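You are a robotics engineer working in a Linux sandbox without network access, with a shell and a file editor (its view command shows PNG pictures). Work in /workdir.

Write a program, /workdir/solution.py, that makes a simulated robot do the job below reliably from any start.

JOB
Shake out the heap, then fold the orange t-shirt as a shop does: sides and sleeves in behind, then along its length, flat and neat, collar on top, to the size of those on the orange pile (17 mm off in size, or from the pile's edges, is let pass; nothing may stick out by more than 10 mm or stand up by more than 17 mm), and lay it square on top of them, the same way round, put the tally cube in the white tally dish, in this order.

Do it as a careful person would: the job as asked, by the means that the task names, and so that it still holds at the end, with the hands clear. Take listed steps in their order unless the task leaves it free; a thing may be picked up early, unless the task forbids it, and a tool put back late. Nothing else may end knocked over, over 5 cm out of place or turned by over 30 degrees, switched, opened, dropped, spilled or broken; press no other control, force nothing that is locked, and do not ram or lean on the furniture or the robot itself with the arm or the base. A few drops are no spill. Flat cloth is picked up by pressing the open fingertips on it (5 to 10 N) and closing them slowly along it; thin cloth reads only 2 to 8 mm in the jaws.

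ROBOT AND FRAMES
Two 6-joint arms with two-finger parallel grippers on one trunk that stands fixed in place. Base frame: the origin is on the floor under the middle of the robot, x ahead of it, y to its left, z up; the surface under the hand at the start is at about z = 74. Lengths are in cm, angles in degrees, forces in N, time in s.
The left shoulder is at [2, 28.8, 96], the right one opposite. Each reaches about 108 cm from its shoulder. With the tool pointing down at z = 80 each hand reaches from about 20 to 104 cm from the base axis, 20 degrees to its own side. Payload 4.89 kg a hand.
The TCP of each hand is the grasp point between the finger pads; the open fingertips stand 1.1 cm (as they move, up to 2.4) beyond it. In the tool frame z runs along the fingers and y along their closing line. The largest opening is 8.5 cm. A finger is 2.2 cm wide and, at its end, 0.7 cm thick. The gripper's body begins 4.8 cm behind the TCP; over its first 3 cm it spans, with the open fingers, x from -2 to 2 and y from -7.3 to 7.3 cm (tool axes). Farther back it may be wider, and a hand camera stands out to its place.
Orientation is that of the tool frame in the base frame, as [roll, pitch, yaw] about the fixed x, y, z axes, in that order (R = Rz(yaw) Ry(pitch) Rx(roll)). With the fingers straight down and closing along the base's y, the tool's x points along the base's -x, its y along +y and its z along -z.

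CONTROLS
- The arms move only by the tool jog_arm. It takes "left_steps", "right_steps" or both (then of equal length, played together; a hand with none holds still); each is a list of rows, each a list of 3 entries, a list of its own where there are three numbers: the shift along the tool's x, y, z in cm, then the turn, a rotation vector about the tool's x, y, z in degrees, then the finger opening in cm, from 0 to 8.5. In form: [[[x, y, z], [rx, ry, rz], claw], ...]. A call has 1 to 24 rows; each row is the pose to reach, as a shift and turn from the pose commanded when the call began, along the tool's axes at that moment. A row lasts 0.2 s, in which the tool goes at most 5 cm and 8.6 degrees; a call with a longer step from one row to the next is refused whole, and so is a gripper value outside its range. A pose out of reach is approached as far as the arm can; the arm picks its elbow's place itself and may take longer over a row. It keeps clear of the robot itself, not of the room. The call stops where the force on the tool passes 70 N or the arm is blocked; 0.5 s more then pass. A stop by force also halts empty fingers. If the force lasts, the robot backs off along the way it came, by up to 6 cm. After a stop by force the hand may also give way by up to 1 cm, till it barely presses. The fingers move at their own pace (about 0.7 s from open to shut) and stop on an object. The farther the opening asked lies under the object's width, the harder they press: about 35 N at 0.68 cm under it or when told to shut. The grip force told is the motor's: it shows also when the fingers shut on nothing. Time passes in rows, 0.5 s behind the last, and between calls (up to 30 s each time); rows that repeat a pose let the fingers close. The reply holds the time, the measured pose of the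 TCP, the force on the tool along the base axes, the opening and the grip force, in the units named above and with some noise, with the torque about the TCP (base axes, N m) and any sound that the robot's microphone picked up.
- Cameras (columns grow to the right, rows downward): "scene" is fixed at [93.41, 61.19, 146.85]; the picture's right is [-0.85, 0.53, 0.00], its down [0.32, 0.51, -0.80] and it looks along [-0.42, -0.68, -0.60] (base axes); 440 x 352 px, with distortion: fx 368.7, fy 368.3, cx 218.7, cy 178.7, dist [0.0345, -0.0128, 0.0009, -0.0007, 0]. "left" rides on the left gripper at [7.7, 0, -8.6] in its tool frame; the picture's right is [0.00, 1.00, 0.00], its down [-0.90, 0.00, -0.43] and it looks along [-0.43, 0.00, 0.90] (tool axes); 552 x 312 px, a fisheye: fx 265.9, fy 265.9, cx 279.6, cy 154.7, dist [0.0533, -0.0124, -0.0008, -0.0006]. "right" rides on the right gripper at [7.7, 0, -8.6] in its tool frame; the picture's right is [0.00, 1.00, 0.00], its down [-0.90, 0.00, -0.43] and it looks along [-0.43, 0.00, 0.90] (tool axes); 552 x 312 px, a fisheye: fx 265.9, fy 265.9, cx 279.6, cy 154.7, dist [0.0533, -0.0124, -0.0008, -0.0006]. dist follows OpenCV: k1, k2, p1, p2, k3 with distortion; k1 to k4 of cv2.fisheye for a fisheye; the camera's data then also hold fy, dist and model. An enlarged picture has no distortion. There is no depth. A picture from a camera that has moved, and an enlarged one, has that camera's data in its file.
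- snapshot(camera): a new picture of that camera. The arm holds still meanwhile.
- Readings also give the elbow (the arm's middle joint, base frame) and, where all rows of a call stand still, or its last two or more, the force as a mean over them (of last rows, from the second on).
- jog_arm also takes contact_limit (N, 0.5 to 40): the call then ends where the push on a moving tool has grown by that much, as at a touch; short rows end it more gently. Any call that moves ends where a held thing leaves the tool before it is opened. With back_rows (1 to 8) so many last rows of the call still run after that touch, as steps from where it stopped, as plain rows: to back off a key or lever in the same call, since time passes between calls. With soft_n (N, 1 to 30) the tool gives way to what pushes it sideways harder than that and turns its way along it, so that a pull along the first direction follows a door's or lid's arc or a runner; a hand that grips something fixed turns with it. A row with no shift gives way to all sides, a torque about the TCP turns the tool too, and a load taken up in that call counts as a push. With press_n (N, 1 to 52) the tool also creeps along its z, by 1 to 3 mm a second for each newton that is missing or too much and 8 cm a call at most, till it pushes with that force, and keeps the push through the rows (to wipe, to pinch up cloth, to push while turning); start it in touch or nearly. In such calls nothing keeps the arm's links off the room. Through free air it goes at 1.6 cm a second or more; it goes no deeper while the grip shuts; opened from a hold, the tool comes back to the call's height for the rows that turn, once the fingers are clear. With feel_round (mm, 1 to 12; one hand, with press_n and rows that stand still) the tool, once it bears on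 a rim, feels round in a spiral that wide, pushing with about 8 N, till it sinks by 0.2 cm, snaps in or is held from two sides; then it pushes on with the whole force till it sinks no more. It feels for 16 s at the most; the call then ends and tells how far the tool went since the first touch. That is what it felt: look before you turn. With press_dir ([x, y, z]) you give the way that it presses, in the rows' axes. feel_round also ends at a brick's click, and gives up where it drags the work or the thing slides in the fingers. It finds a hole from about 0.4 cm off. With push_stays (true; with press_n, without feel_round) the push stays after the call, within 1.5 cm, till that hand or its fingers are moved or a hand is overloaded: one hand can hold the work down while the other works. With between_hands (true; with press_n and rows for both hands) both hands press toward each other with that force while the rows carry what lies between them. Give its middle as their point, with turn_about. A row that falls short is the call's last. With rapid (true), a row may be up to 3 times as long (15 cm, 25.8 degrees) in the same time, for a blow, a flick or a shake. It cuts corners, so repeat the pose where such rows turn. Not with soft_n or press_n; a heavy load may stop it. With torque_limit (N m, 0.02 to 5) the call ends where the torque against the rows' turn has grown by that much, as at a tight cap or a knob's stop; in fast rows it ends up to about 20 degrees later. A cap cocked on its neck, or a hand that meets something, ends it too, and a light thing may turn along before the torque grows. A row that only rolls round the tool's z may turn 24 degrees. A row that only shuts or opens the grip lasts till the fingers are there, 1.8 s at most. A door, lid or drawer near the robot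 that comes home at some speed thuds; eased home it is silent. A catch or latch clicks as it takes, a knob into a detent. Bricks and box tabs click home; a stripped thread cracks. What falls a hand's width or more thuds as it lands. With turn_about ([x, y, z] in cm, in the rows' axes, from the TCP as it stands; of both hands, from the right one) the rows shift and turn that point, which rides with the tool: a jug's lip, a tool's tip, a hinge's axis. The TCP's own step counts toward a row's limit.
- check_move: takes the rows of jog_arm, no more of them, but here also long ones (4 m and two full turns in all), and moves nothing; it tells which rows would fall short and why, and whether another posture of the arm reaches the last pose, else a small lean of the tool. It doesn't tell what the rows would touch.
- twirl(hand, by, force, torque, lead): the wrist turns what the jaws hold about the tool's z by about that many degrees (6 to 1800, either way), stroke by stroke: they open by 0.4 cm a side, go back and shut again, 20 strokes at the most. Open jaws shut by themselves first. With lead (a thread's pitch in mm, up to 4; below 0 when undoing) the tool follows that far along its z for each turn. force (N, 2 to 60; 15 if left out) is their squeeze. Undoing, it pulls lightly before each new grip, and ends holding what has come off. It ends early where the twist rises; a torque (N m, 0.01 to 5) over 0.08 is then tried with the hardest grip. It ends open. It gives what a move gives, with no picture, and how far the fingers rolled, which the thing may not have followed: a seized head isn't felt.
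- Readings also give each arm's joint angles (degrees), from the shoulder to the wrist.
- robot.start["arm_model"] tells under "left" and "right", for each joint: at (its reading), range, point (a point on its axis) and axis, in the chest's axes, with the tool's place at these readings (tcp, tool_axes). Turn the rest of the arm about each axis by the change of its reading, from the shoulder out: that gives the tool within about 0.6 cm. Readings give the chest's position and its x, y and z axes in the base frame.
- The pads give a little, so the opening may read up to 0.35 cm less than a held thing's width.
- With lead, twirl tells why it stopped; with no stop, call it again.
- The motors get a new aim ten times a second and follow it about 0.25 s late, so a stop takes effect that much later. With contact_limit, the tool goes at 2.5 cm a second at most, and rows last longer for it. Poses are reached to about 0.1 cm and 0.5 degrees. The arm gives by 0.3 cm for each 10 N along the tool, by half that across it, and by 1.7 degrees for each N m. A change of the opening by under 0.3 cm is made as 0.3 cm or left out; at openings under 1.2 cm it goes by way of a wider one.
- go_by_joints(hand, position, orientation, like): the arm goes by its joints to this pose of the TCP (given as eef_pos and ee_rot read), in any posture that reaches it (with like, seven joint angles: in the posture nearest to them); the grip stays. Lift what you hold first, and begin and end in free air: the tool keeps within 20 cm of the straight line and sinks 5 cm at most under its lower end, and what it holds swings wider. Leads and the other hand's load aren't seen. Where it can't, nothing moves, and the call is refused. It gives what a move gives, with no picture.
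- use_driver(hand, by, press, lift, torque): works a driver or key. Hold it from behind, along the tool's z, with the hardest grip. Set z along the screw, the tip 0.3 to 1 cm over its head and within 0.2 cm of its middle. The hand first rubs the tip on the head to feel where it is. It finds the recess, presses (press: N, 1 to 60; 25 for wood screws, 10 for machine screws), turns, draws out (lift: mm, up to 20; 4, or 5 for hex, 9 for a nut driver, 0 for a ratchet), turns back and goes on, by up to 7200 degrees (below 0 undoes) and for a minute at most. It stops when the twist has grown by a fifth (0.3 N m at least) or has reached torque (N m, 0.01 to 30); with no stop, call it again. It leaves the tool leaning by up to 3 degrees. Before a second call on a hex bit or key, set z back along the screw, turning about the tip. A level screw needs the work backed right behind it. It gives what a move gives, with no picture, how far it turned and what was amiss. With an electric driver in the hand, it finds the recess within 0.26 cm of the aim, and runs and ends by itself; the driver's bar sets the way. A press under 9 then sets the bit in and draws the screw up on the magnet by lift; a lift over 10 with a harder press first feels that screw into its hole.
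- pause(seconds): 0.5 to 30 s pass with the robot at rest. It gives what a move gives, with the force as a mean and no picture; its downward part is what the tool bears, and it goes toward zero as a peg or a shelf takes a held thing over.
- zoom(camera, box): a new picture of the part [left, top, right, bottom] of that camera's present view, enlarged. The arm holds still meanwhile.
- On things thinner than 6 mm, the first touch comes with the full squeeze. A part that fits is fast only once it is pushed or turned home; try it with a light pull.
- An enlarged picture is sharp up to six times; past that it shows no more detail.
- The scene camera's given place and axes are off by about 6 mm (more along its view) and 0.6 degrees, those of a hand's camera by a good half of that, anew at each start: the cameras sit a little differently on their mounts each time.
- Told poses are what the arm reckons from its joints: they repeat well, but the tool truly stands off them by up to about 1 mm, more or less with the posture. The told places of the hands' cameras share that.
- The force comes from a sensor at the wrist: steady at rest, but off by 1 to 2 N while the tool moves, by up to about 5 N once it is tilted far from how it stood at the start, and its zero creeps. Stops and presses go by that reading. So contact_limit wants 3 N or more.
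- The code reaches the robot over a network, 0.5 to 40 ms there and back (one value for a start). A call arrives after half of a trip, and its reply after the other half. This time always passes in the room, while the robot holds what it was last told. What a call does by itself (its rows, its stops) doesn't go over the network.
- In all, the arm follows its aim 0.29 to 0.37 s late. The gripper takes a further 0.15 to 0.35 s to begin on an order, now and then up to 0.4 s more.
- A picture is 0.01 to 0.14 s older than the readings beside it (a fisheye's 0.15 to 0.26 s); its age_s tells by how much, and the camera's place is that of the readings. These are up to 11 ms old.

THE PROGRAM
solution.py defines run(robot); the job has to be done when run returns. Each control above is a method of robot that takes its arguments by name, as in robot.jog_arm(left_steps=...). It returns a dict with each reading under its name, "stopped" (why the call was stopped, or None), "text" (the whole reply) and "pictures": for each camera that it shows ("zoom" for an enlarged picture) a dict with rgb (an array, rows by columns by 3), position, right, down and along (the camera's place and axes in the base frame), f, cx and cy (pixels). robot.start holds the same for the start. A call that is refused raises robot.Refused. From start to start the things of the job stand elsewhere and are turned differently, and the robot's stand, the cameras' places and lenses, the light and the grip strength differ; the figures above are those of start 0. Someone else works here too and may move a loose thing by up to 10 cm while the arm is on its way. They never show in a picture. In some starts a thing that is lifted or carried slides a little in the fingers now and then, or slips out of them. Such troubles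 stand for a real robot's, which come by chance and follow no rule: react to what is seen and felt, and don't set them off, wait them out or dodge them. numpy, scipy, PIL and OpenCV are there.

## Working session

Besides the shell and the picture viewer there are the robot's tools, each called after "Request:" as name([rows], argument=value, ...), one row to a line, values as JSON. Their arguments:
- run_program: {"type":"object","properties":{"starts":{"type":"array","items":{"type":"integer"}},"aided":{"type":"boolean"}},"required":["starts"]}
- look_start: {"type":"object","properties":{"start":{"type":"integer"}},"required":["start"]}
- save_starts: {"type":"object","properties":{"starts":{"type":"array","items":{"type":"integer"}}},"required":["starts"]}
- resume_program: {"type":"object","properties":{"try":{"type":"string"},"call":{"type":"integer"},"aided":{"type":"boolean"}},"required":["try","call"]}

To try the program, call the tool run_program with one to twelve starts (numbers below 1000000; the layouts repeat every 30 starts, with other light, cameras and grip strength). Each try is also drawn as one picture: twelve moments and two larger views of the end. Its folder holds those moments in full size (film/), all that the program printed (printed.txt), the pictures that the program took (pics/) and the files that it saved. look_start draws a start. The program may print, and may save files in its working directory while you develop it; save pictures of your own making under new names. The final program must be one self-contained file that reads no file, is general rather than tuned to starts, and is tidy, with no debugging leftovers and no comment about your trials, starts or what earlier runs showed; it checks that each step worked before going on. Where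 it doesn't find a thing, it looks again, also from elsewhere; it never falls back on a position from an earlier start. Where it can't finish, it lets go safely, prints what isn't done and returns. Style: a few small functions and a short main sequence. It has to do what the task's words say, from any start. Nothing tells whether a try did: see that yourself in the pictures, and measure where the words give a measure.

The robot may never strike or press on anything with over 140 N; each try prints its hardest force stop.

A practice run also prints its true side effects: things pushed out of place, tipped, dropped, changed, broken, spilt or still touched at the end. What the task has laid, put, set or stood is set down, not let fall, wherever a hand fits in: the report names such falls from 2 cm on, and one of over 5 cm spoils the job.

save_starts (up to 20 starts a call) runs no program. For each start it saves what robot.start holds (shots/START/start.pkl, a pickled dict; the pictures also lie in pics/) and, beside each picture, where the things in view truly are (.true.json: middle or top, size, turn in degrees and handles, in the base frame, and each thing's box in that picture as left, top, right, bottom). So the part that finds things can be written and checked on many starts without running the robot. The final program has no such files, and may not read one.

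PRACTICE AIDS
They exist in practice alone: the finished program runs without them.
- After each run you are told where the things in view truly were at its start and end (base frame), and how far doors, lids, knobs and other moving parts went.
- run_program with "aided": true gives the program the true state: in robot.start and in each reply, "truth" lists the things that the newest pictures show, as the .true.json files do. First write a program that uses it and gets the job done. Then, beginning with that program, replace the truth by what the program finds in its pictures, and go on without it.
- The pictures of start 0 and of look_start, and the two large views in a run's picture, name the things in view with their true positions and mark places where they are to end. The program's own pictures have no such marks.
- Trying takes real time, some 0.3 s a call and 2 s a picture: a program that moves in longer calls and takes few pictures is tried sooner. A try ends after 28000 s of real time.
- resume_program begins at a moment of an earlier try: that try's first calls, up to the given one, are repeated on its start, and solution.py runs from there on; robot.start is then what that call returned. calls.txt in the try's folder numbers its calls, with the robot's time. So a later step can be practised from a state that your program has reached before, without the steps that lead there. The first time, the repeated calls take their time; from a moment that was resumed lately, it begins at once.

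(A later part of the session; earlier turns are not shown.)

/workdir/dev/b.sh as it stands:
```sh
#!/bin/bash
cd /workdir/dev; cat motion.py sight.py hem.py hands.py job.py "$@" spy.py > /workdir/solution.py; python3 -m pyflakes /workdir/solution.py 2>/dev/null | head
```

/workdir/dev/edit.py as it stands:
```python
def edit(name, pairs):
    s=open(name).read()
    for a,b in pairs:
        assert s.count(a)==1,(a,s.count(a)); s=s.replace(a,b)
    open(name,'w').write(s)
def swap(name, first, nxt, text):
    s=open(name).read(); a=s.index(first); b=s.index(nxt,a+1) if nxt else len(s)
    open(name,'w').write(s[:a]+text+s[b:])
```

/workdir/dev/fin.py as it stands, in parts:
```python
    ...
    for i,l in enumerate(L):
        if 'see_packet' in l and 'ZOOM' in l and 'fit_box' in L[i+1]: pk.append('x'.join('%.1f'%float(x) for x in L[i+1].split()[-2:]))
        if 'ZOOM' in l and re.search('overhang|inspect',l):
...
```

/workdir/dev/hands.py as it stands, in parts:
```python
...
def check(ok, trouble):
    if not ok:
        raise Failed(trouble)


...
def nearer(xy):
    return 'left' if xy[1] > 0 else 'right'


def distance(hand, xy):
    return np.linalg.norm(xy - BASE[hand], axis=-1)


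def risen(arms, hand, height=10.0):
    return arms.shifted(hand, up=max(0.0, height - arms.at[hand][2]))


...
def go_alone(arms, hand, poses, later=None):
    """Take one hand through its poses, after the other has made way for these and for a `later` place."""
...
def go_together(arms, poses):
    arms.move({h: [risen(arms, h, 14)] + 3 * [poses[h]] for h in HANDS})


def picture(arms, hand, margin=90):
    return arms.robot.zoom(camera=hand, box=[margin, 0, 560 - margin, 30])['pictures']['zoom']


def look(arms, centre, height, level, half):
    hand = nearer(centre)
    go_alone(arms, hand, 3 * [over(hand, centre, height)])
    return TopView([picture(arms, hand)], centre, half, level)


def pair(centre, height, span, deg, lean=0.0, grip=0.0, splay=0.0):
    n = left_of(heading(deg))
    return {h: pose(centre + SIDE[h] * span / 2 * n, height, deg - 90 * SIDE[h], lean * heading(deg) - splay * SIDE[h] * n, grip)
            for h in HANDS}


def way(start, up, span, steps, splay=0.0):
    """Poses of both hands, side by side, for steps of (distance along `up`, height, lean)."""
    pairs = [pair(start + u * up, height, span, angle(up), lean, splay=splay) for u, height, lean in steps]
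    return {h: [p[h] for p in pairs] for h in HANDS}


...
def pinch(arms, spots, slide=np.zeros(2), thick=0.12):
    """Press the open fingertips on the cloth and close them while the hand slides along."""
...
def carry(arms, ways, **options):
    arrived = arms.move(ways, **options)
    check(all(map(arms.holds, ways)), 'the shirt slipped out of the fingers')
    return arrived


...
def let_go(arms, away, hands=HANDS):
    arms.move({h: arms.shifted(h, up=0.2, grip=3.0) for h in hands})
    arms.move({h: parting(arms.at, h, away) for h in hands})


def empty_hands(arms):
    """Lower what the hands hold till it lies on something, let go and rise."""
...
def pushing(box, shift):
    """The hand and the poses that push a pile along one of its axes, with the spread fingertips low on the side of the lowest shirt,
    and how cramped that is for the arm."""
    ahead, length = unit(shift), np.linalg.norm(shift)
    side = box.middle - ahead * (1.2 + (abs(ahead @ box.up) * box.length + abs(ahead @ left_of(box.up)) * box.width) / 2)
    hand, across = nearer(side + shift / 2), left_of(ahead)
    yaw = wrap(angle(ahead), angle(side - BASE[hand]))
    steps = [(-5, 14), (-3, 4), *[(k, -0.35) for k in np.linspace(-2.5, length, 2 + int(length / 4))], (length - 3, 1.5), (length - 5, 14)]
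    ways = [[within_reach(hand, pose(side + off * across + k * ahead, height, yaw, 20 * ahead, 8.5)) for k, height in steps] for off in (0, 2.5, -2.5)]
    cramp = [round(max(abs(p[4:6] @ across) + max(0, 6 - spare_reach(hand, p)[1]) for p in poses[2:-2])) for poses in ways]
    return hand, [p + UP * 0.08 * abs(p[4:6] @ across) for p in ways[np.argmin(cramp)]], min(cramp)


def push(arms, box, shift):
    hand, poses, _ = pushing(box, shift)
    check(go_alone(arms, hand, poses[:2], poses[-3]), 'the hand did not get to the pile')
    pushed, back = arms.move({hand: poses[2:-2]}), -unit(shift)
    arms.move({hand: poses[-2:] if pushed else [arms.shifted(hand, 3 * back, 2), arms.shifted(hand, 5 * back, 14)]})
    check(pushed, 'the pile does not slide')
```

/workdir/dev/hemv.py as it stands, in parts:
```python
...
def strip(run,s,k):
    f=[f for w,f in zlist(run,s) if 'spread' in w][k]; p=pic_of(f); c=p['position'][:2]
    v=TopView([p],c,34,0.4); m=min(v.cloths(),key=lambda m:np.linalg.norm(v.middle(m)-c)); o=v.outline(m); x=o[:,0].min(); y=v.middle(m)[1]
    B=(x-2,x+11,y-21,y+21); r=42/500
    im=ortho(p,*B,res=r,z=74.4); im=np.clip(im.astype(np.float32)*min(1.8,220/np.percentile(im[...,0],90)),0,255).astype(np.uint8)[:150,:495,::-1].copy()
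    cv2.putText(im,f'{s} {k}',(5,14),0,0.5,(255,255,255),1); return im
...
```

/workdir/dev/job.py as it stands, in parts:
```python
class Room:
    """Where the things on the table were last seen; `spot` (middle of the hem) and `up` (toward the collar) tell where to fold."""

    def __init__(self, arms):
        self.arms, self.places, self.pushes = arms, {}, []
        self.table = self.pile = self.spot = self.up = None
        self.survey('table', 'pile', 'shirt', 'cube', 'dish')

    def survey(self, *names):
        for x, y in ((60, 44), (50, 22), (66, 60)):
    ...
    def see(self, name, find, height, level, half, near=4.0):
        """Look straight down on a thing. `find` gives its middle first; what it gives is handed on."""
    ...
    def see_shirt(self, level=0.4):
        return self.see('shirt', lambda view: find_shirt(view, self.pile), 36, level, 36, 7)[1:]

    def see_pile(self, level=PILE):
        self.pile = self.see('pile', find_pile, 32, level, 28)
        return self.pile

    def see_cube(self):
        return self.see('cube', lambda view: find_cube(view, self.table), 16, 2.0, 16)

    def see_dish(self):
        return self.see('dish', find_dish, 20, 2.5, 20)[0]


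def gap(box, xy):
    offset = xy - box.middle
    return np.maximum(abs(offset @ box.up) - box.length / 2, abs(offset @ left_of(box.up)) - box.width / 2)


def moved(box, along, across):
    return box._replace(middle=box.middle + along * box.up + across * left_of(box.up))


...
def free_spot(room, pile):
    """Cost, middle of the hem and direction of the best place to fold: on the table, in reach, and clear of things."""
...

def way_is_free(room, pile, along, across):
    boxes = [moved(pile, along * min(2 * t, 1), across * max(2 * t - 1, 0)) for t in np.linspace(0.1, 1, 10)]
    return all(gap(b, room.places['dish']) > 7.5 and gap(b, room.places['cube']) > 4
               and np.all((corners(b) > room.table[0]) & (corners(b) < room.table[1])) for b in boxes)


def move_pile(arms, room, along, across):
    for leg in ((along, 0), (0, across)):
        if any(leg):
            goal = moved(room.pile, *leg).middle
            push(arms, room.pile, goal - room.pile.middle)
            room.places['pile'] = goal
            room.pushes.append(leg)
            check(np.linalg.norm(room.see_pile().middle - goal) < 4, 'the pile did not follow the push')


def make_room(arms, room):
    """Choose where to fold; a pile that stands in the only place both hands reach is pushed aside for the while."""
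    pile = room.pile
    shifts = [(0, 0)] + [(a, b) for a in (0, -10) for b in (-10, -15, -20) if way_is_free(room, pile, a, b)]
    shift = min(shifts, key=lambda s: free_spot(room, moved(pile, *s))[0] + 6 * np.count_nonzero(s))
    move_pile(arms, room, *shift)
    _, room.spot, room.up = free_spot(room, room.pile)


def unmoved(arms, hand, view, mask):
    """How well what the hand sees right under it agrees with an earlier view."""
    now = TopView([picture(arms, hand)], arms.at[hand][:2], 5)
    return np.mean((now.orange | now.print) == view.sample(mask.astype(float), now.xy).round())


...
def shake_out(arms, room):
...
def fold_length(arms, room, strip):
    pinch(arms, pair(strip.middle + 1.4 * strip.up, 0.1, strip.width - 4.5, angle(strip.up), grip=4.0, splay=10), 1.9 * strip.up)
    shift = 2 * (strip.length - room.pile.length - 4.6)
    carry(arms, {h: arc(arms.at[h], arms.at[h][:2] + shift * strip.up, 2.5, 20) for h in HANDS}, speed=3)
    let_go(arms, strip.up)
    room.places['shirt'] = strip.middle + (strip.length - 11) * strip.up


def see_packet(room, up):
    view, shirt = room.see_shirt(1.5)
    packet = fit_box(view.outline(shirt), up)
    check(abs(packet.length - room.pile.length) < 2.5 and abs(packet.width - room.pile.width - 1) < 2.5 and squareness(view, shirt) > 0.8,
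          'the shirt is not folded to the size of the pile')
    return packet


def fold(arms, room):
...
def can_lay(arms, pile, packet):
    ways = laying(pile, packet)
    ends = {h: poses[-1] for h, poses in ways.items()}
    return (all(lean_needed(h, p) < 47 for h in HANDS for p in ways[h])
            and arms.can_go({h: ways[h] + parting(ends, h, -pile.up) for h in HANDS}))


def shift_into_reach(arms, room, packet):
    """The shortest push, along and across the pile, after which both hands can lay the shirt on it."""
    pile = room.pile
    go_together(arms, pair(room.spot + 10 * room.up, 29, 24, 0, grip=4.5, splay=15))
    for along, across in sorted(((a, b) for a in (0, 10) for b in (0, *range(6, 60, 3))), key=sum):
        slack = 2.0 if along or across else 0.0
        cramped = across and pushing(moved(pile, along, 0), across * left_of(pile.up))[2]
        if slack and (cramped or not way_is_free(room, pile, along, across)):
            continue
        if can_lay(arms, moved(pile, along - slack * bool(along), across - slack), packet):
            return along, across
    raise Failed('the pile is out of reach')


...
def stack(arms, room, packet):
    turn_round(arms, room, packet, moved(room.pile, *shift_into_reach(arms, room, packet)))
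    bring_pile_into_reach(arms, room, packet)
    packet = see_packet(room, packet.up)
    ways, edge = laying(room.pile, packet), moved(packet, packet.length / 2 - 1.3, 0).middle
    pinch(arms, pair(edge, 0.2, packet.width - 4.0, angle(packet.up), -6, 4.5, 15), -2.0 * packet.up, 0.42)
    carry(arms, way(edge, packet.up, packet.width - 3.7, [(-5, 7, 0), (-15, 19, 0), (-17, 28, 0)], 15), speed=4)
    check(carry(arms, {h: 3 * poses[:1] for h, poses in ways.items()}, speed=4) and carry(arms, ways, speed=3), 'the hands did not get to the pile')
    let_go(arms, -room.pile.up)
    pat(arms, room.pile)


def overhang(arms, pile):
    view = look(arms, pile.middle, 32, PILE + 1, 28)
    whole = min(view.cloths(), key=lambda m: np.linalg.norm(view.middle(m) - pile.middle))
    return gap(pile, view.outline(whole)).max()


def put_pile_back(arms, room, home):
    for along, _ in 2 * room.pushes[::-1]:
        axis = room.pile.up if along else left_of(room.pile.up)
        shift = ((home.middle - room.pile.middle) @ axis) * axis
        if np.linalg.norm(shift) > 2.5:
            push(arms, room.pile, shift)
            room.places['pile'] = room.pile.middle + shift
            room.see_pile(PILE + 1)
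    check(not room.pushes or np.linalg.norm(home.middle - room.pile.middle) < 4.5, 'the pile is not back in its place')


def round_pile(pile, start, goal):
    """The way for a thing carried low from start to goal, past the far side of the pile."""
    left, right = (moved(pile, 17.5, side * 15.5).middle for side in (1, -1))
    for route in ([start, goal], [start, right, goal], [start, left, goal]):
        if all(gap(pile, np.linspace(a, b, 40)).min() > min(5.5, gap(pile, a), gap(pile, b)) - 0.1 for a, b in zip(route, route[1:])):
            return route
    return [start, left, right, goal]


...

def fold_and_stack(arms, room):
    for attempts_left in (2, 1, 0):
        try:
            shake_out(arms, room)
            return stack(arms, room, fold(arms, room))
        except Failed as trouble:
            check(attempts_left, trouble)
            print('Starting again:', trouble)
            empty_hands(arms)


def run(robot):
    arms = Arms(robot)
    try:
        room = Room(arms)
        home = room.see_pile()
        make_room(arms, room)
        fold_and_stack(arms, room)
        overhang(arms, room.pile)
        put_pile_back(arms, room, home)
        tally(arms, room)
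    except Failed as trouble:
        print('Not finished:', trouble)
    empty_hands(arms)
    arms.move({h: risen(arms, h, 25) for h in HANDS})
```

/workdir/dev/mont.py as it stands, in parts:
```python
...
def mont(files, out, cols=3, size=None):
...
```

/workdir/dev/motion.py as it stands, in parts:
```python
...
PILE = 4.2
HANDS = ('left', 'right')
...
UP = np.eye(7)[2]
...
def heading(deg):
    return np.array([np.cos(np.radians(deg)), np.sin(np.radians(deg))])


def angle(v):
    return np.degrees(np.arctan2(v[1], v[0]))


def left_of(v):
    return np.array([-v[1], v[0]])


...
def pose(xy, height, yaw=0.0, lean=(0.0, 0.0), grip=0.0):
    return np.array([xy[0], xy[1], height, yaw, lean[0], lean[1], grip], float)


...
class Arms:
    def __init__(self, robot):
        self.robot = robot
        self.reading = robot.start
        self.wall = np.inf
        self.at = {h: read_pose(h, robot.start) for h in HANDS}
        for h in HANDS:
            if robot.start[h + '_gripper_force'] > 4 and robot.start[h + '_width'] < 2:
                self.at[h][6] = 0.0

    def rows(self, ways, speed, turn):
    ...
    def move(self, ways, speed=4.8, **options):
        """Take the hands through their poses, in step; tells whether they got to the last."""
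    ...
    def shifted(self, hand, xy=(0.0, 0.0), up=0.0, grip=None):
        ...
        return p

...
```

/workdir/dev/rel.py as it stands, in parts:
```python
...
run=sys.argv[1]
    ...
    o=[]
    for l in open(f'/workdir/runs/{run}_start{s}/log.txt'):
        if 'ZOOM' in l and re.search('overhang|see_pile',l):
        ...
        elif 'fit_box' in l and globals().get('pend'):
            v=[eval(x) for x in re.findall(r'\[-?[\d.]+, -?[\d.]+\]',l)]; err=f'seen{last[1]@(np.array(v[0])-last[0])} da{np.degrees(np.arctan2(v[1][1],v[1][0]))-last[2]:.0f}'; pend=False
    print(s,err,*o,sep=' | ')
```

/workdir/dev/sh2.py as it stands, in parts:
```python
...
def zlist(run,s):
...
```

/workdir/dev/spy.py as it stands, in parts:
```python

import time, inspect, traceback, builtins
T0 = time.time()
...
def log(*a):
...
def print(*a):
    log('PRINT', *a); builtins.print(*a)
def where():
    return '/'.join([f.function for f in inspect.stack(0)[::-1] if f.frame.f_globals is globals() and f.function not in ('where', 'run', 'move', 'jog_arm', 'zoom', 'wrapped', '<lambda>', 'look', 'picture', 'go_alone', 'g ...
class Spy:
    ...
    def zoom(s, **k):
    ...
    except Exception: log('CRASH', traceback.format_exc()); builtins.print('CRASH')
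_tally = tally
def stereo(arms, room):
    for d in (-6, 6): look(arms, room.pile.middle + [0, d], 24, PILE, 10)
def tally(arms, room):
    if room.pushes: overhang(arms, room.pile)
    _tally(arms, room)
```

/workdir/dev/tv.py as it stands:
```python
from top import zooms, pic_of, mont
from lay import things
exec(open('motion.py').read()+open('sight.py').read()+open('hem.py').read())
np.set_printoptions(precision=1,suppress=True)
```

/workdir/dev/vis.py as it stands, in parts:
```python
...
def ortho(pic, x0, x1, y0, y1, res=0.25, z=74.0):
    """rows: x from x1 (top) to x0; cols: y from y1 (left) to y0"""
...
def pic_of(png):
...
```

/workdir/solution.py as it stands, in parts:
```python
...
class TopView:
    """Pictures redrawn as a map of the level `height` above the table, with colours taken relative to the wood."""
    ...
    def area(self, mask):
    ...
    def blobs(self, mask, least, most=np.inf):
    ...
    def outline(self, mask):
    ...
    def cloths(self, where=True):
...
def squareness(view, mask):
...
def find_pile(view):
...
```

View /workdir/m.png

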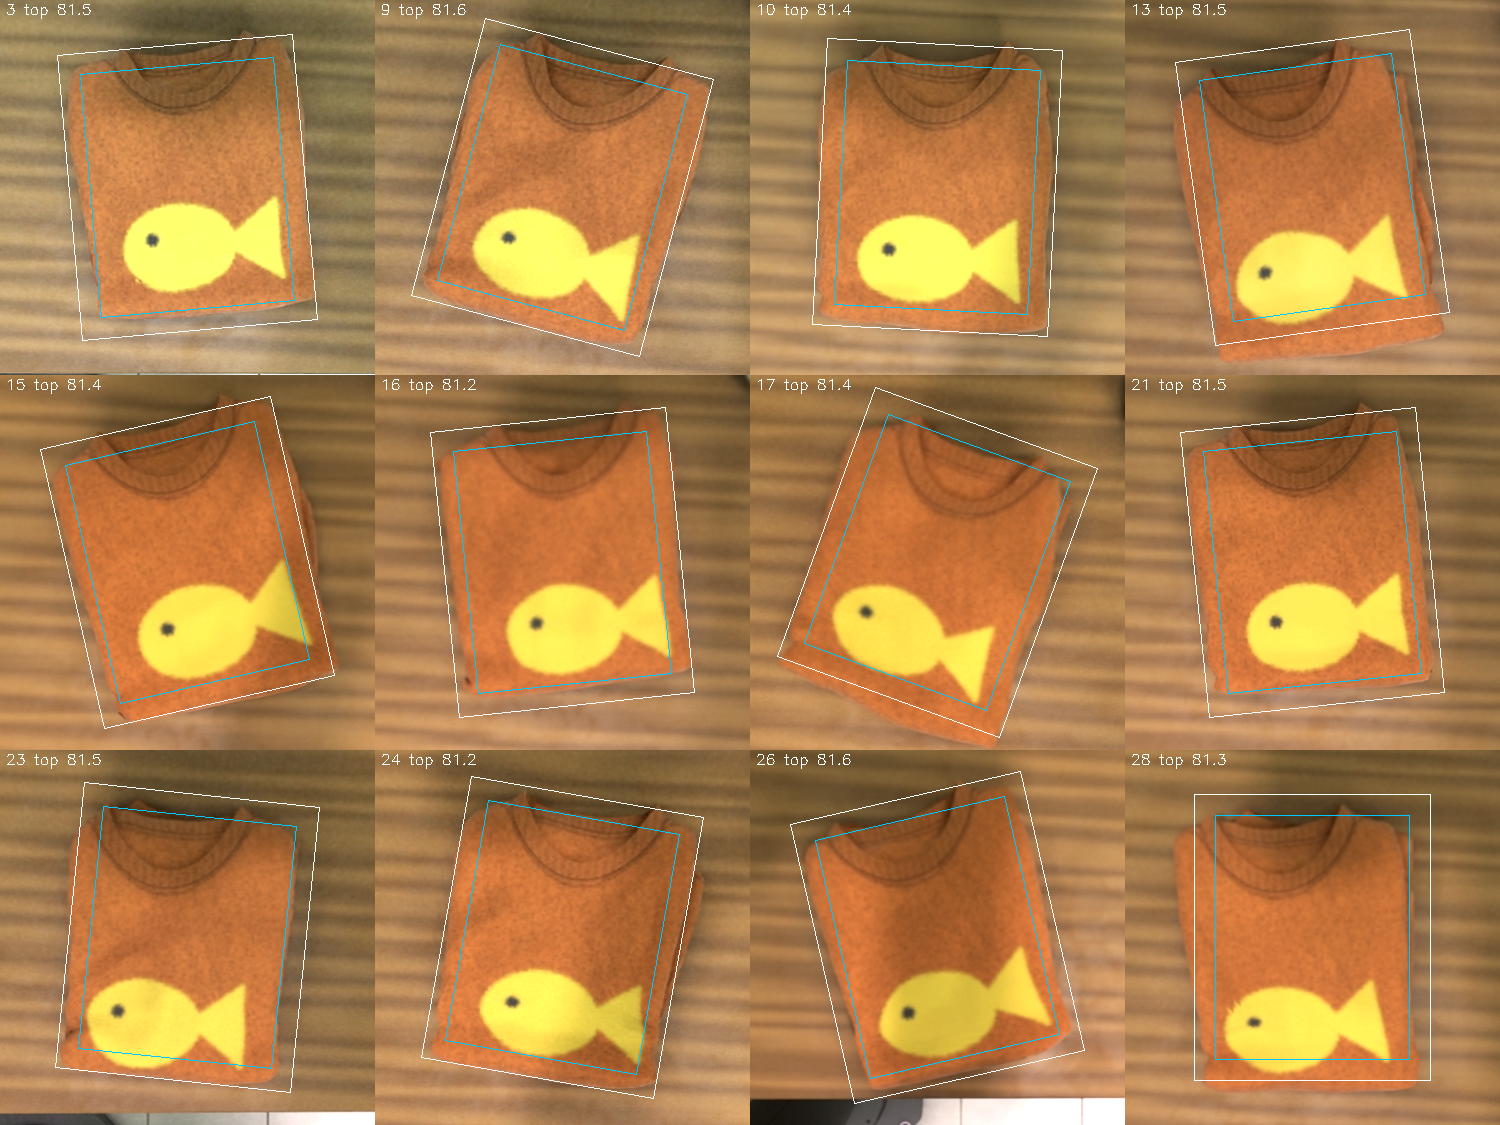

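```bash
cd /workdir/dev; cat sh2.py | head -30; python3 rel.py 021 3 9 10 13 15 16 17 21 23 24 26 28 | cut -d'|' -f1,2 | tr '\n' ' '; echo; for s in 3 13 17 23 28 15; do echo == $s; grep -E "stack/(pinch|carry)" ../runs/021_start$s/log.txt | tail -4 | cut -d' ' -f4- | cut -c20-220; done
cat > pk.py <<'E'
exec(open('sh2.py').read())
def packet(run,s,which,size=300,half=14):
    Z=zlist(run,s); L=open(f'/workdir/runs/{run}_start{s}/log.txt').read().split('\n')
    idx=[i for i,l in enumerate(L) if 'ZOOM' in l]; ks=[k for k,i in enumerate(idx) if 'see_packet' in L[i] and 'fit_box' in L[i+1]]
    k=ks[which]; c,up=[np.array(eval(x)) for x in re.findall(r'\[-?[\d.]+, -?[\d.]+\]',L[idx[k]+1])]
    p=pic_of(Z[k][1]); B=(c[0]-half,c[0]+half,c[1]-half,c[1]+half); r=2*half/size
    o=ortho(p,*B,res=r,z=75.5); o=np.clip(o.astype(np.float32)*min(1.8,220/np.percentile(o[...,0],90)),0,255).astype(np.uint8)[:size,:size,::-1].copy()
    a,b=[float(x)/2 for x in L[idx[k]+1].split()[-2:]]
    pts=[c+i*a*up+j*b*left_of(up) for i,j in ((1,1),(1,-1),(-1,-1),(-1,1))]
    cv2.polylines(o,[np.int32([[(B[3]-q[1])/r,(B[1]-q[0])/r] for q in pts])],True,(255,255,255),1)
    cv2.putText(o,f'{s}',(5,14),0,0.5,(255,255,255),1); return o
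S=sys.argv[2:]; mont([packet(sys.argv[1],s,w) for w in (0,-1) for s in S],'/workdir/m.png',len(S))
E
python3 pk.py 021 3 13 17 23 28
```

```text
exec(open('tv.py').read())
from vis import ortho,grid
import re,sys
def zlist(run,s):
    L=open(f'/workdir/runs/{run}_start{s}/log.txt').read().split('\n'); zs=zooms(run,s); out=[]
    for l in L:
        m=re.search(r'#\d+ (\S*) ZOOM (\d+)',l)
        if m: out.append((m.group(1),zs[int(m.group(2))]))
    return out
def tile(f,half,z,size=300,label=''):
    p=pic_of(f); c=p['position'][:2].copy()
    v=TopView([p],c,34,z-74,0.4); ms=v.cloths()
    if ms: m=min(ms,key=lambda m:np.linalg.norm(v.middle(m)-c)); o=v.outline(m); c=(o.max(0)+o.min(0))/2
    B=(c[0]-half,c[0]+half,c[1]-half,c[1]+half); r=2*half/size
    o=ortho(p,*B,res=r,z=z); o=np.clip(o.astype(np.float32)*min(1.8,200/np.percentile(o[...,0],90)),0,255).astype(np.uint8)
    o=grid(o,*B,r,5)[:size,:size,::-1].copy(); cv2.putText(o,label,(30,14),0,0.5,(255,255,255),1); return o
def sheet(run,starts,pat,half=26,z=74.4,size=280,cols=6,pick=slice(None)):
    ims=[]
    for s in starts:
        for k,(w,f) in enumerate([x for x in zlist(run,s) if re.search(pat,x[0])][pick]): ims.append(tile(f,half,z,size,f'{s} {k}'))
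    mont(ims,'/workdir/m.png',cols)
3 | seen[ 0.1 -0.3] da0  9 | seen[0.3 0.1] da-1  10 | seen[-0.1  0.4] da2  13 | seen[-1.3  0.7] da3  15 | seen[ 0.  -0.5] da1  16 | seen[ 0.5 -0.1] da-0  17 | seen[-0.2  0.1] da0  21 | seen[0.6 0.2] da0  23 | seen[0.3 0.5] da-0  24 | seen[-0.1 -0.2] da-2  26 | seen[-0.   0.1] da1  28 | seen[-0.3  0.6] da-1  
== 3
3, 0.9, -88.4, -5.4, -15.4] F[2.7, -0.7, 10.4] w0.6 r [75.2, -6.0, 0.8, 91.8, -6.2, 14.6] F[-1.6, -2.1, 8.3] w0.55 
0, 28.0, -88.3, 0.2, -15.0] F[0.3, -1.4, 0.3] w0.55 r [60.1, -6.6, 28.0, 91.9, -0.8, 14.9] F[-0.6, -0.2, -1.2] w0.55 
2.7, 29.2, -84.9, 15.3, -31.0] F[0.1, -0.8, -0.1] w0.55 r [74.1, -46.2, 29.3, 95.3, -1.3, 14.9] F[-0.9, 0.2, -1.4] w0.55 
4.5, 6.1, -84.6, 6.4, -14.6] F[1.3, -0.8, 1.3] w0.55 r [54.2, -48.0, 6.1, 95.5, 3.6, 15.5] F[0.2, 0.2, -0.4] w0.55 
== 13
.8, 0.9, -82.3, -3.5, -15.7] F[3.4, -0.8, 10.0] w0.68 r [73.8, 17.4, 0.8, 97.5, -8.9, 19.8] F[-1.5, -1.2, 6.9] w0.68 
.8, 27.9, -82.4, 2.1, -15.0] F[0.0, -0.7, -0.5] w0.68 r [59.0, 15.2, 28.0, 97.5, -2.0, 14.8] F[0.0, 0.2, -0.8] w0.68 
.3, 29.2, -87.7, 0.7, -14.8] F[-0.4, -1.0, -0.3] w0.68 r [72.8, -14.1, 29.1, 92.3, -0.9, 15.2] F[0.4, 0.1, 0.4] w0.68 
.1, 6.1, -87.7, 5.7, -14.9] F[0.4, -0.4, 0.3] w0.68 r [52.7, -14.8, 6.2, 92.4, 4.1, 15.4] F[-0.1, 0.1, 0.8] w0.68 
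== 17
.6, 0.8, -92.1, -6.5, -14.8] F[2.6, -0.6, 9.0] w0.65 r [58.4, 18.0, 0.7, 87.7, -5.6, 15.0] F[-1.2, -0.3, 9.2] w0.72 
.3, 28.0, -92.2, -0.7, -15.1] F[-0.1, 0.0, -0.5] w0.61 r [43.4, 18.6, 27.9, 88.0, 0.5, 14.7] F[0.1, 0.4, -0.2] w0.72 
.9, 29.2, -109.6, -5.2, -14.1] F[-0.3, 0.2, -0.3] w0.61 r [66.1, -21.7, 29.3, 70.6, 5.0, 14.0] F[-0.4, 0.4, 0.4] w0.72 
.1, 6.1, -109.7, -0.5, -16.0] F[0.3, -0.1, 1.1] w0.61 r [47.3, -15.1, 6.1, 70.4, 10.0, 12.2] F[0.0, -0.2, 1.0] w0.72 
== 23
.0, 0.8, -85.7, -5.0, -15.5] F[-1.7, 0.3, 9.8] w0.81 r [73.7, -3.4, 0.8, 94.2, -7.3, 14.7] F[-1.9, -1.0, 10.0] w0.72 
0, 27.9, -85.6, 1.1, -15.1] F[-0.9, -2.0, -0.3] w0.75 r [58.8, -4.6, 27.9, 94.2, -1.1, 15.1] F[0.4, 0.7, -0.9] w0.72 
9.3, 29.1, -96.2, 11.1, -28.5] F[-0.8, -1.5, -0.8] w0.75 r [71.6, -42.8, 29.2, 83.5, 1.8, 14.9] F[0.0, 0.6, 0.6] w0.72 
7.1, 6.1, -96.6, 3.2, -15.3] F[0.2, -1.1, 1.9] w0.75 r [51.7, -40.6, 6.1, 83.5, 6.6, 14.4] F[1.0, 1.0, -0.3] w0.72 
== 28
.9, 0.6, -91.0, -6.1, -14.9] F[2.8, -0.7, 6.8] w0.64 r [62.9, 3.7, 1.0, 89.5, -5.7, 15.4] F[0.5, 0.2, 9.1] w0.7 
.3, 28.0, -90.8, -0.2, -14.9] F[-0.1, -3.0, -0.3] w0.61 r [47.7, 3.6, 28.1, 89.6, 0.1, 15.1] F[-0.3, 1.5, -0.6] w0.67 
8.6, 29.2, -90.3, 0.1, -15.1] F[-0.2, -1.7, -0.6] w0.61 r [56.0, -32.3, 29.1, 90.1, -0.0, 15.2] F[-0.4, 1.7, -0.1] w0.67 
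8.5, 6.1, -90.3, 4.9, -14.8] F[0.9, -2.6, -0.2] w0.61 r [36.1, -32.2, 6.0, 90.2, 3.1, 14.6] F[0.0, 1.2, 1.0] w0.67 
== 15
0, 0.9, -84.8, -4.1, -15.7] F[3.1, 0.3, 9.5] w0.53 r [74.0, -5.6, 0.8, 95.6, -7.4, 14.3] F[-1.2, -1.9, 9.7] w0.56 
8, 28.0, -85.0, 1.3, -14.9] F[0.8, -0.7, -0.4] w0.47 r [59.0, -7.1, 27.9, 95.4, -1.4, 14.9] F[-0.4, 0.5, -0.8] w0.53 
2.2, 29.1, -76.4, 21.1, -33.0] F[1.3, -2.0, -0.9] w0.47 r [79.3, -45.7, 29.2, 103.6, -3.6, 14.6] F[-0.5, 1.5, -0.5] w0.53 
7.0, 6.1, -76.6, 8.3, -13.6] F[1.3, -0.5, 0.1] w0.47 r [59.9, -50.5, 6.1, 103.9, 1.2, 15.7] F[0.0, 0.0, 0.3] w0.53 
```

View /workdir/m.png

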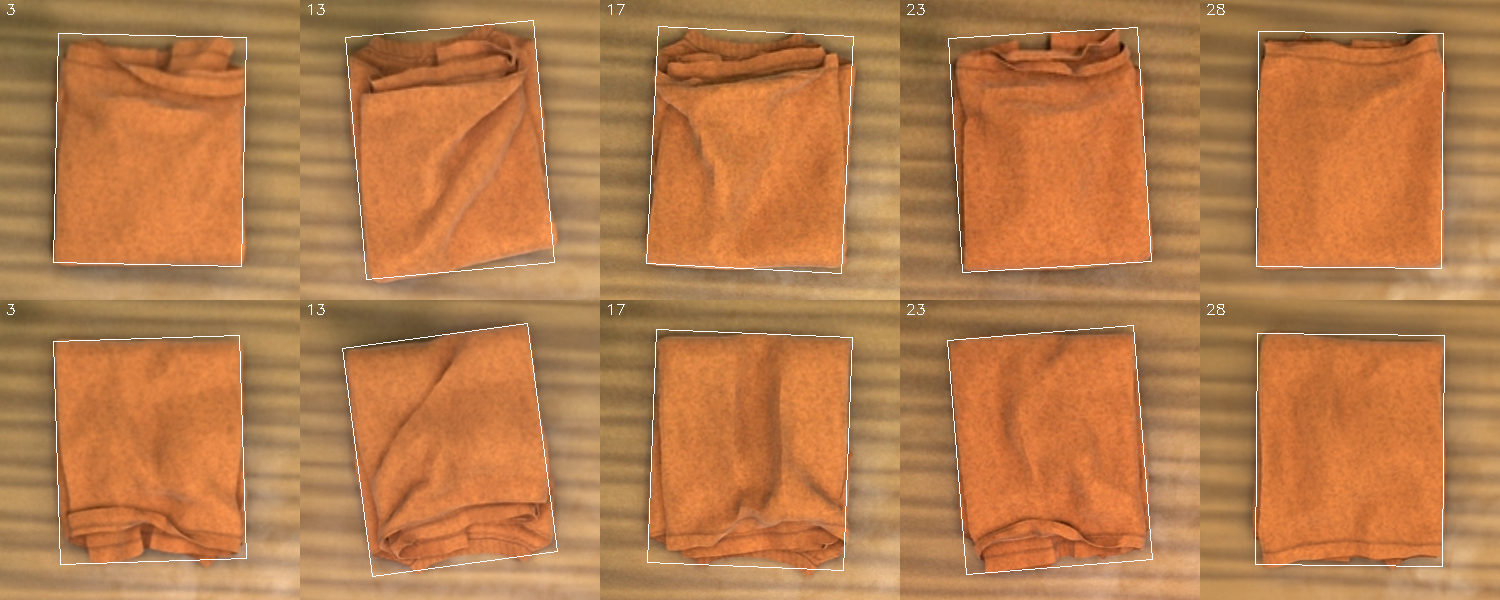

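```bash
cd /workdir/dev; cat > /tmp/e.py <<'E'
from edit import *
edit('motion.py',[("""        self.wall = np.inf
""","""        self.wall = np.inf
        self.camera_error = {h: np.zeros(2) for h in HANDS}
"""),
("""        for h in HANDS:
            if robot.start[h + '_gripper_force'] > 4 and robot.start[h + '_width'] < 2:
                self.at[h][6] = 0.0
""",""),
])
swap('hands.py','def picture(','def look(','''def picture(arms, hand, margin=90):
    shot = arms.robot.zoom(camera=hand, box=[margin, 0, 560 - margin, 30])['pictures']['zoom']
    ahead = heading(arms.at[hand][3])
    return {**shot, 'position': shot['position'] - np.append(arms.camera_error[hand] @ [ahead, left_of(ahead)], 0)}


def calibrate(arms, hand, centre):
    """Measure how far a hand's camera looks off, by seeing one thing from one place with the hand turned either way."""
    seen = []
    for yaw in (90, -90):
        go_alone(arms, hand, 3 * [pose(centre + 7.7 * heading(yaw), 33, yaw, grip=8.5)])
        view = TopView([picture(arms, hand)], centre, 20, 2.5)
        seen += sorted(map(view.middle, view.blobs(view.orange | view.print, 2.5)), key=lambda xy: np.linalg.norm(xy - centre))[:1]
    if len(seen) == 2 and np.linalg.norm(seen[1] - seen[0]) < 3:
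        arms.camera_error[hand] = left_of(seen[1] - seen[0]) / 2


''')
edit('hands.py',[
("steps = [(-5, 14), (-3, 4), *[(k, -0.35) for k in np.linspace(-2.5, length, 2 + int(length / 4))], (length - 3, 1.5), (length - 5, 14)]",
 "steps = [(-5, 14), (-3, 4), *[(k, -0.55) for k in (-2.5, *np.linspace(-2.5, length, 2 + int(length / 4)))], (length - 3, 1.5), (length - 5, 14)]"),
("yaw, 20 * ahead, 8.5)","yaw, 18 * ahead, 8.5)"),
("""def push(arms, box, shift):
""",'''def push(arms, box, shift):
    """Push a pile, and tell how far the hand got with it."""
'''),
("""    arms.move({hand: poses[-2:] if pushed else [arms.shifted(hand, 3 * back, 2), arms.shifted(hand, 5 * back, 14)]})
    check(pushed, 'the pile does not slide')
""","""    missing = poses[-3][:2] - arms.at[hand][:2]
    arms.move({hand: poses[-2:] if pushed else [arms.shifted(hand, 3 * back, 2), arms.shifted(hand, 5 * back, 14)]})
    return shift - missing
"""),
])
edit('job.py',[
("""        self.arms, self.places, self.pushes = arms, {}, []
        self.table = self.pile = self.spot = self.up = None
        self.survey('table', 'pile', 'shirt', 'cube', 'dish')
""","""        self.arms, self.places, self.pushed_along = arms, {}, []
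        self.table = self.pile = self.home = self.spot = self.up = None
"""),
('''    """Where the things on the table were last seen; `spot` (middle of the hem) and `up` (toward the collar) tell where to fold."""''',
'''    """Where the things on the table were last seen. `home` is where the pile belongs;
    `spot` (middle of the hem) and `up` (toward the collar) tell where to fold."""'''),
("""        self.pile = self.see('pile', find_pile, 32, level, 28)
        return self.pile
""",'''        self.pile = self.see('pile', find_pile, 32, level, 28)
        if not self.pushed_along:
            self.home = self.pile

    def pushed(self, along, across):
        """The pile as it would stand after a push along and one across the way it first lay."""
        return moved(self.pile._replace(up=self.home.up), along, across) if along or across else self.pile
'''),
("""def way_is_free(room, pile, along, across):
    boxes = [moved(pile, along""","""def way_is_free(room, along, across):
    boxes = [room.pushed(along"""),
("shift = 2 * (strip.length - room.pile.length - 4.6)","shift = 2 * (strip.length - room.pile.length - 5.1)"),
("""    check(abs(packet.length - room.pile.length) < 2.5 and abs(packet.width - room.pile.width - 1) < 2.5 and squareness(view, shirt) > 0.8,
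          'the shirt is not folded to the size of the pile')""","""    misfit = max(abs(packet.length - room.pile.length - 0.6), abs(packet.width - room.pile.width - 0.6))
    check(misfit < 1.9 and squareness(view, shirt) > 0.8, 'the shirt is not folded to the size of the pile')"""),
("moved(room.pile, *shift_into_reach(arms, room, packet))","room.pushed(*shift_into_reach(arms, room, packet))"),
])
swap('job.py','def move_pile(','def unmoved(','''def push_pile(arms, room, goal, axis, level):
    """Push the pile along `axis` till it is abreast of `goal`."""
    for pushes_left in (3, 2, 1, 0):
        shift = ((goal - room.pile.middle) @ axis) * axis
        if np.linalg.norm(shift) < 2.5:
            return
        check(pushes_left, 'the pile does not slide')
        room.places['pile'] = room.pile.middle + push(arms, room.pile, shift)
        room.see_pile(level)


def move_pile(arms, room, along, across):
    goal = room.pushed(along, across).middle
    for length, axis in ((along, room.home.up), (across, left_of(room.home.up))):
        if length:
            room.pushed_along.append(axis)
            push_pile(arms, room, goal, axis, PILE)


def put_pile_back(arms, room, goal=None):
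    for axis in 2 * room.pushed_along[::-1]:
        push_pile(arms, room, room.home.middle if goal is None else goal, axis, PILE + 1)


def make_room(arms, room):
    """Choose where to fold; a pile that stands in the only place both hands reach is pushed aside for the while."""
    shifts = [(0, 0)] + [(a, b) for a in (0, -10) for b in (-10, -15, -20) if way_is_free(room, a, b)]
    move_pile(arms, room, *min(shifts, key=lambda s: free_spot(room, room.pushed(*s))[0] + 6 * np.count_nonzero(s)))
    _, room.spot, room.up = free_spot(room, room.pile)


def get_ready(arms, room):
    room.survey('table', 'pile', 'shirt', 'cube', 'dish')
    for hand in HANDS:
        calibrate(arms, hand, min((room.places[name] for name in ('pile', 'shirt', 'cube')), key=lambda xy: distance(hand, xy)))
    room.see_pile()
    make_room(arms, room)


''')
edit('job.py',[("""    pile = room.pile
    go_together(arms, pair(room.spot + 10""","""    go_together(arms, pair(room.spot + 10"""),
("pushing(moved(pile, along, 0), across * left_of(pile.up))[2]","pushing(room.pushed(along, 0), across * left_of(room.home.up))[2]"),
("way_is_free(room, pile, along, across)):","way_is_free(room, along, across)):"),
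("can_lay(arms, moved(pile, along - slack * bool(along), across - slack), packet)","can_lay(arms, room.pushed(along - slack * bool(along), across - slack), packet)"),
])
swap('job.py','def overhang(','def round_pile(','''def overhang(arms, pile):
    """How far cloth reaches past the edges of the pile; without end unless the print shows on top, the right way round."""
    view = look(arms, pile.middle, 32, PILE + 1.5, 28)
    top = find_pile(view)
    return max(gap(pile, view.outline(m)).max() for m in view.cloths()) if top is not None and top.up @ pile.up > 0.9 else np.inf


def take_off_pile(arms, room):
    hand, place = nearer(room.pile.middle), room.spot + 15 * room.up
    grasp = pose(room.pile.middle, PILE + 0.3, angle(room.pile.up), grip=5.0)
    go_alone(arms, hand, [grasp + 12 * UP], place)
    pinch(arms, {hand: grasp})
    carry(arms, {hand: [arms.shifted(hand, up=32), pose(place, 36), pose(place, 5)]}, speed=4)
    let_go(arms, room.up, [hand])
    room.places['shirt'] = place


''')
s=open('job.py').read(); s=s[:s.index('def fold_and_stack(')]+'''def fold_and_stack(arms, room):
    get_ready(arms, room)
    aside = room.pile.middle
    for attempts_left in (2, 1, 0):
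        try:
            shake_out(arms, room)
            stack(arms, room, fold(arms, room))
            square = overhang(arms, room.pile) < 2.6
            if attempts_left and not square:
                take_off_pile(arms, room)
            return check(square, 'the shirt does not lie square on the pile')
        except Exception as trouble:
            check(attempts_left, trouble)
            print('Starting again:', trouble)
            empty_hands(arms)
            put_pile_back(arms, room, aside)


def attempt(task, step, arms, room):
    try:
        step(arms, room)
        return True
    except Exception as trouble:
        print(f'Not done: {task} ({trouble})')
        empty_hands(arms)
        return False


def run(robot):
    arms = Arms(robot)
    room = Room(arms)
    stacked = attempt('folding the shirt and laying it on the pile', fold_and_stack, arms, room)
    attempt('pushing the pile back to its place', put_pile_back, arms, room)
    if stacked:
        attempt('putting the cube in the dish', tally, arms, room)
    else:
        print('Not done: putting the cube in the dish')
    arms.move({h: risen(arms, h, 25) for h in HANDS})
'''
open('job.py','w').write(s)
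edit('spy.py',[("if room.pushes:","if room.pushed_along:"),
("    log('PRINT', *a); builtins.print(*a)","    log('PRINT', *a, traceback.format_exc()[-700:] if sys.exc_info()[0] not in (None, Failed) else ''); builtins.print(*a)"),
("import time, inspect","import sys, time, inspect"),
("'<genexpr>', 'see',","'<genexpr>', 'attempt', 'fold_and_stack', 'see',"),
("_tally = tally\n","_calibrate = calibrate\ndef calibrate(arms, hand, centre):\n    _calibrate(arms, hand, centre); log('  = camera_error', hand, arms.camera_error[hand])\n_tally = tally\n"),
("def stereo(arms, room):\n    for d in (-6, 6): look(arms, room.pile.middle + [0, d], 24, PILE, 10)\n","")])
E
PYTHONPATH=. python3 /tmp/e.py; cat > exp.py <<'E'


def run(robot):
    arms = Arms(robot); room = Room(arms)
    room.survey('table', 'pile', 'shirt', 'cube', 'dish')
    for hand in HANDS:
        calibrate(arms, hand, min((room.places[name] for name in ('pile', 'shirt', 'cube')), key=lambda xy: distance(hand, xy)))
    T = {}
    for t in robot.start['truth'][::-1]: T[t['name']] = t
    err = lambda n, xy: np.round(xy - (T[n].get('centre') or T[n]['top'])[:2], 2) if n in T else None
    room.see_pile(); p = room.pile
    log('RESULT', arms.camera_error['left'], arms.camera_error['right'], 'pile', err('folded orange t-shirt', p.middle), round(angle(p.up) - T['folded orange t-shirt']['yaw'] - 90, 1) if 'folded orange t-shirt' in T else None, p.length, p.width,
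        'cube', err('tally cube', room.see_cube()[0]), 'dish', err('white tally dish', room.see_dish()), 'heap', round((lambda v, m: v.area(m))(*room.see_shirt())), np.ptp(room.table, axis=0).round(), 'n', robot.z)
E
./b.sh exp.py; python3 -m pyflakes ../solution.py | head -3; python3 -c "import ast;ast.parse(open('/workdir/solution.py').read())"
```

```text
python3.13: No module named pyflakes
```

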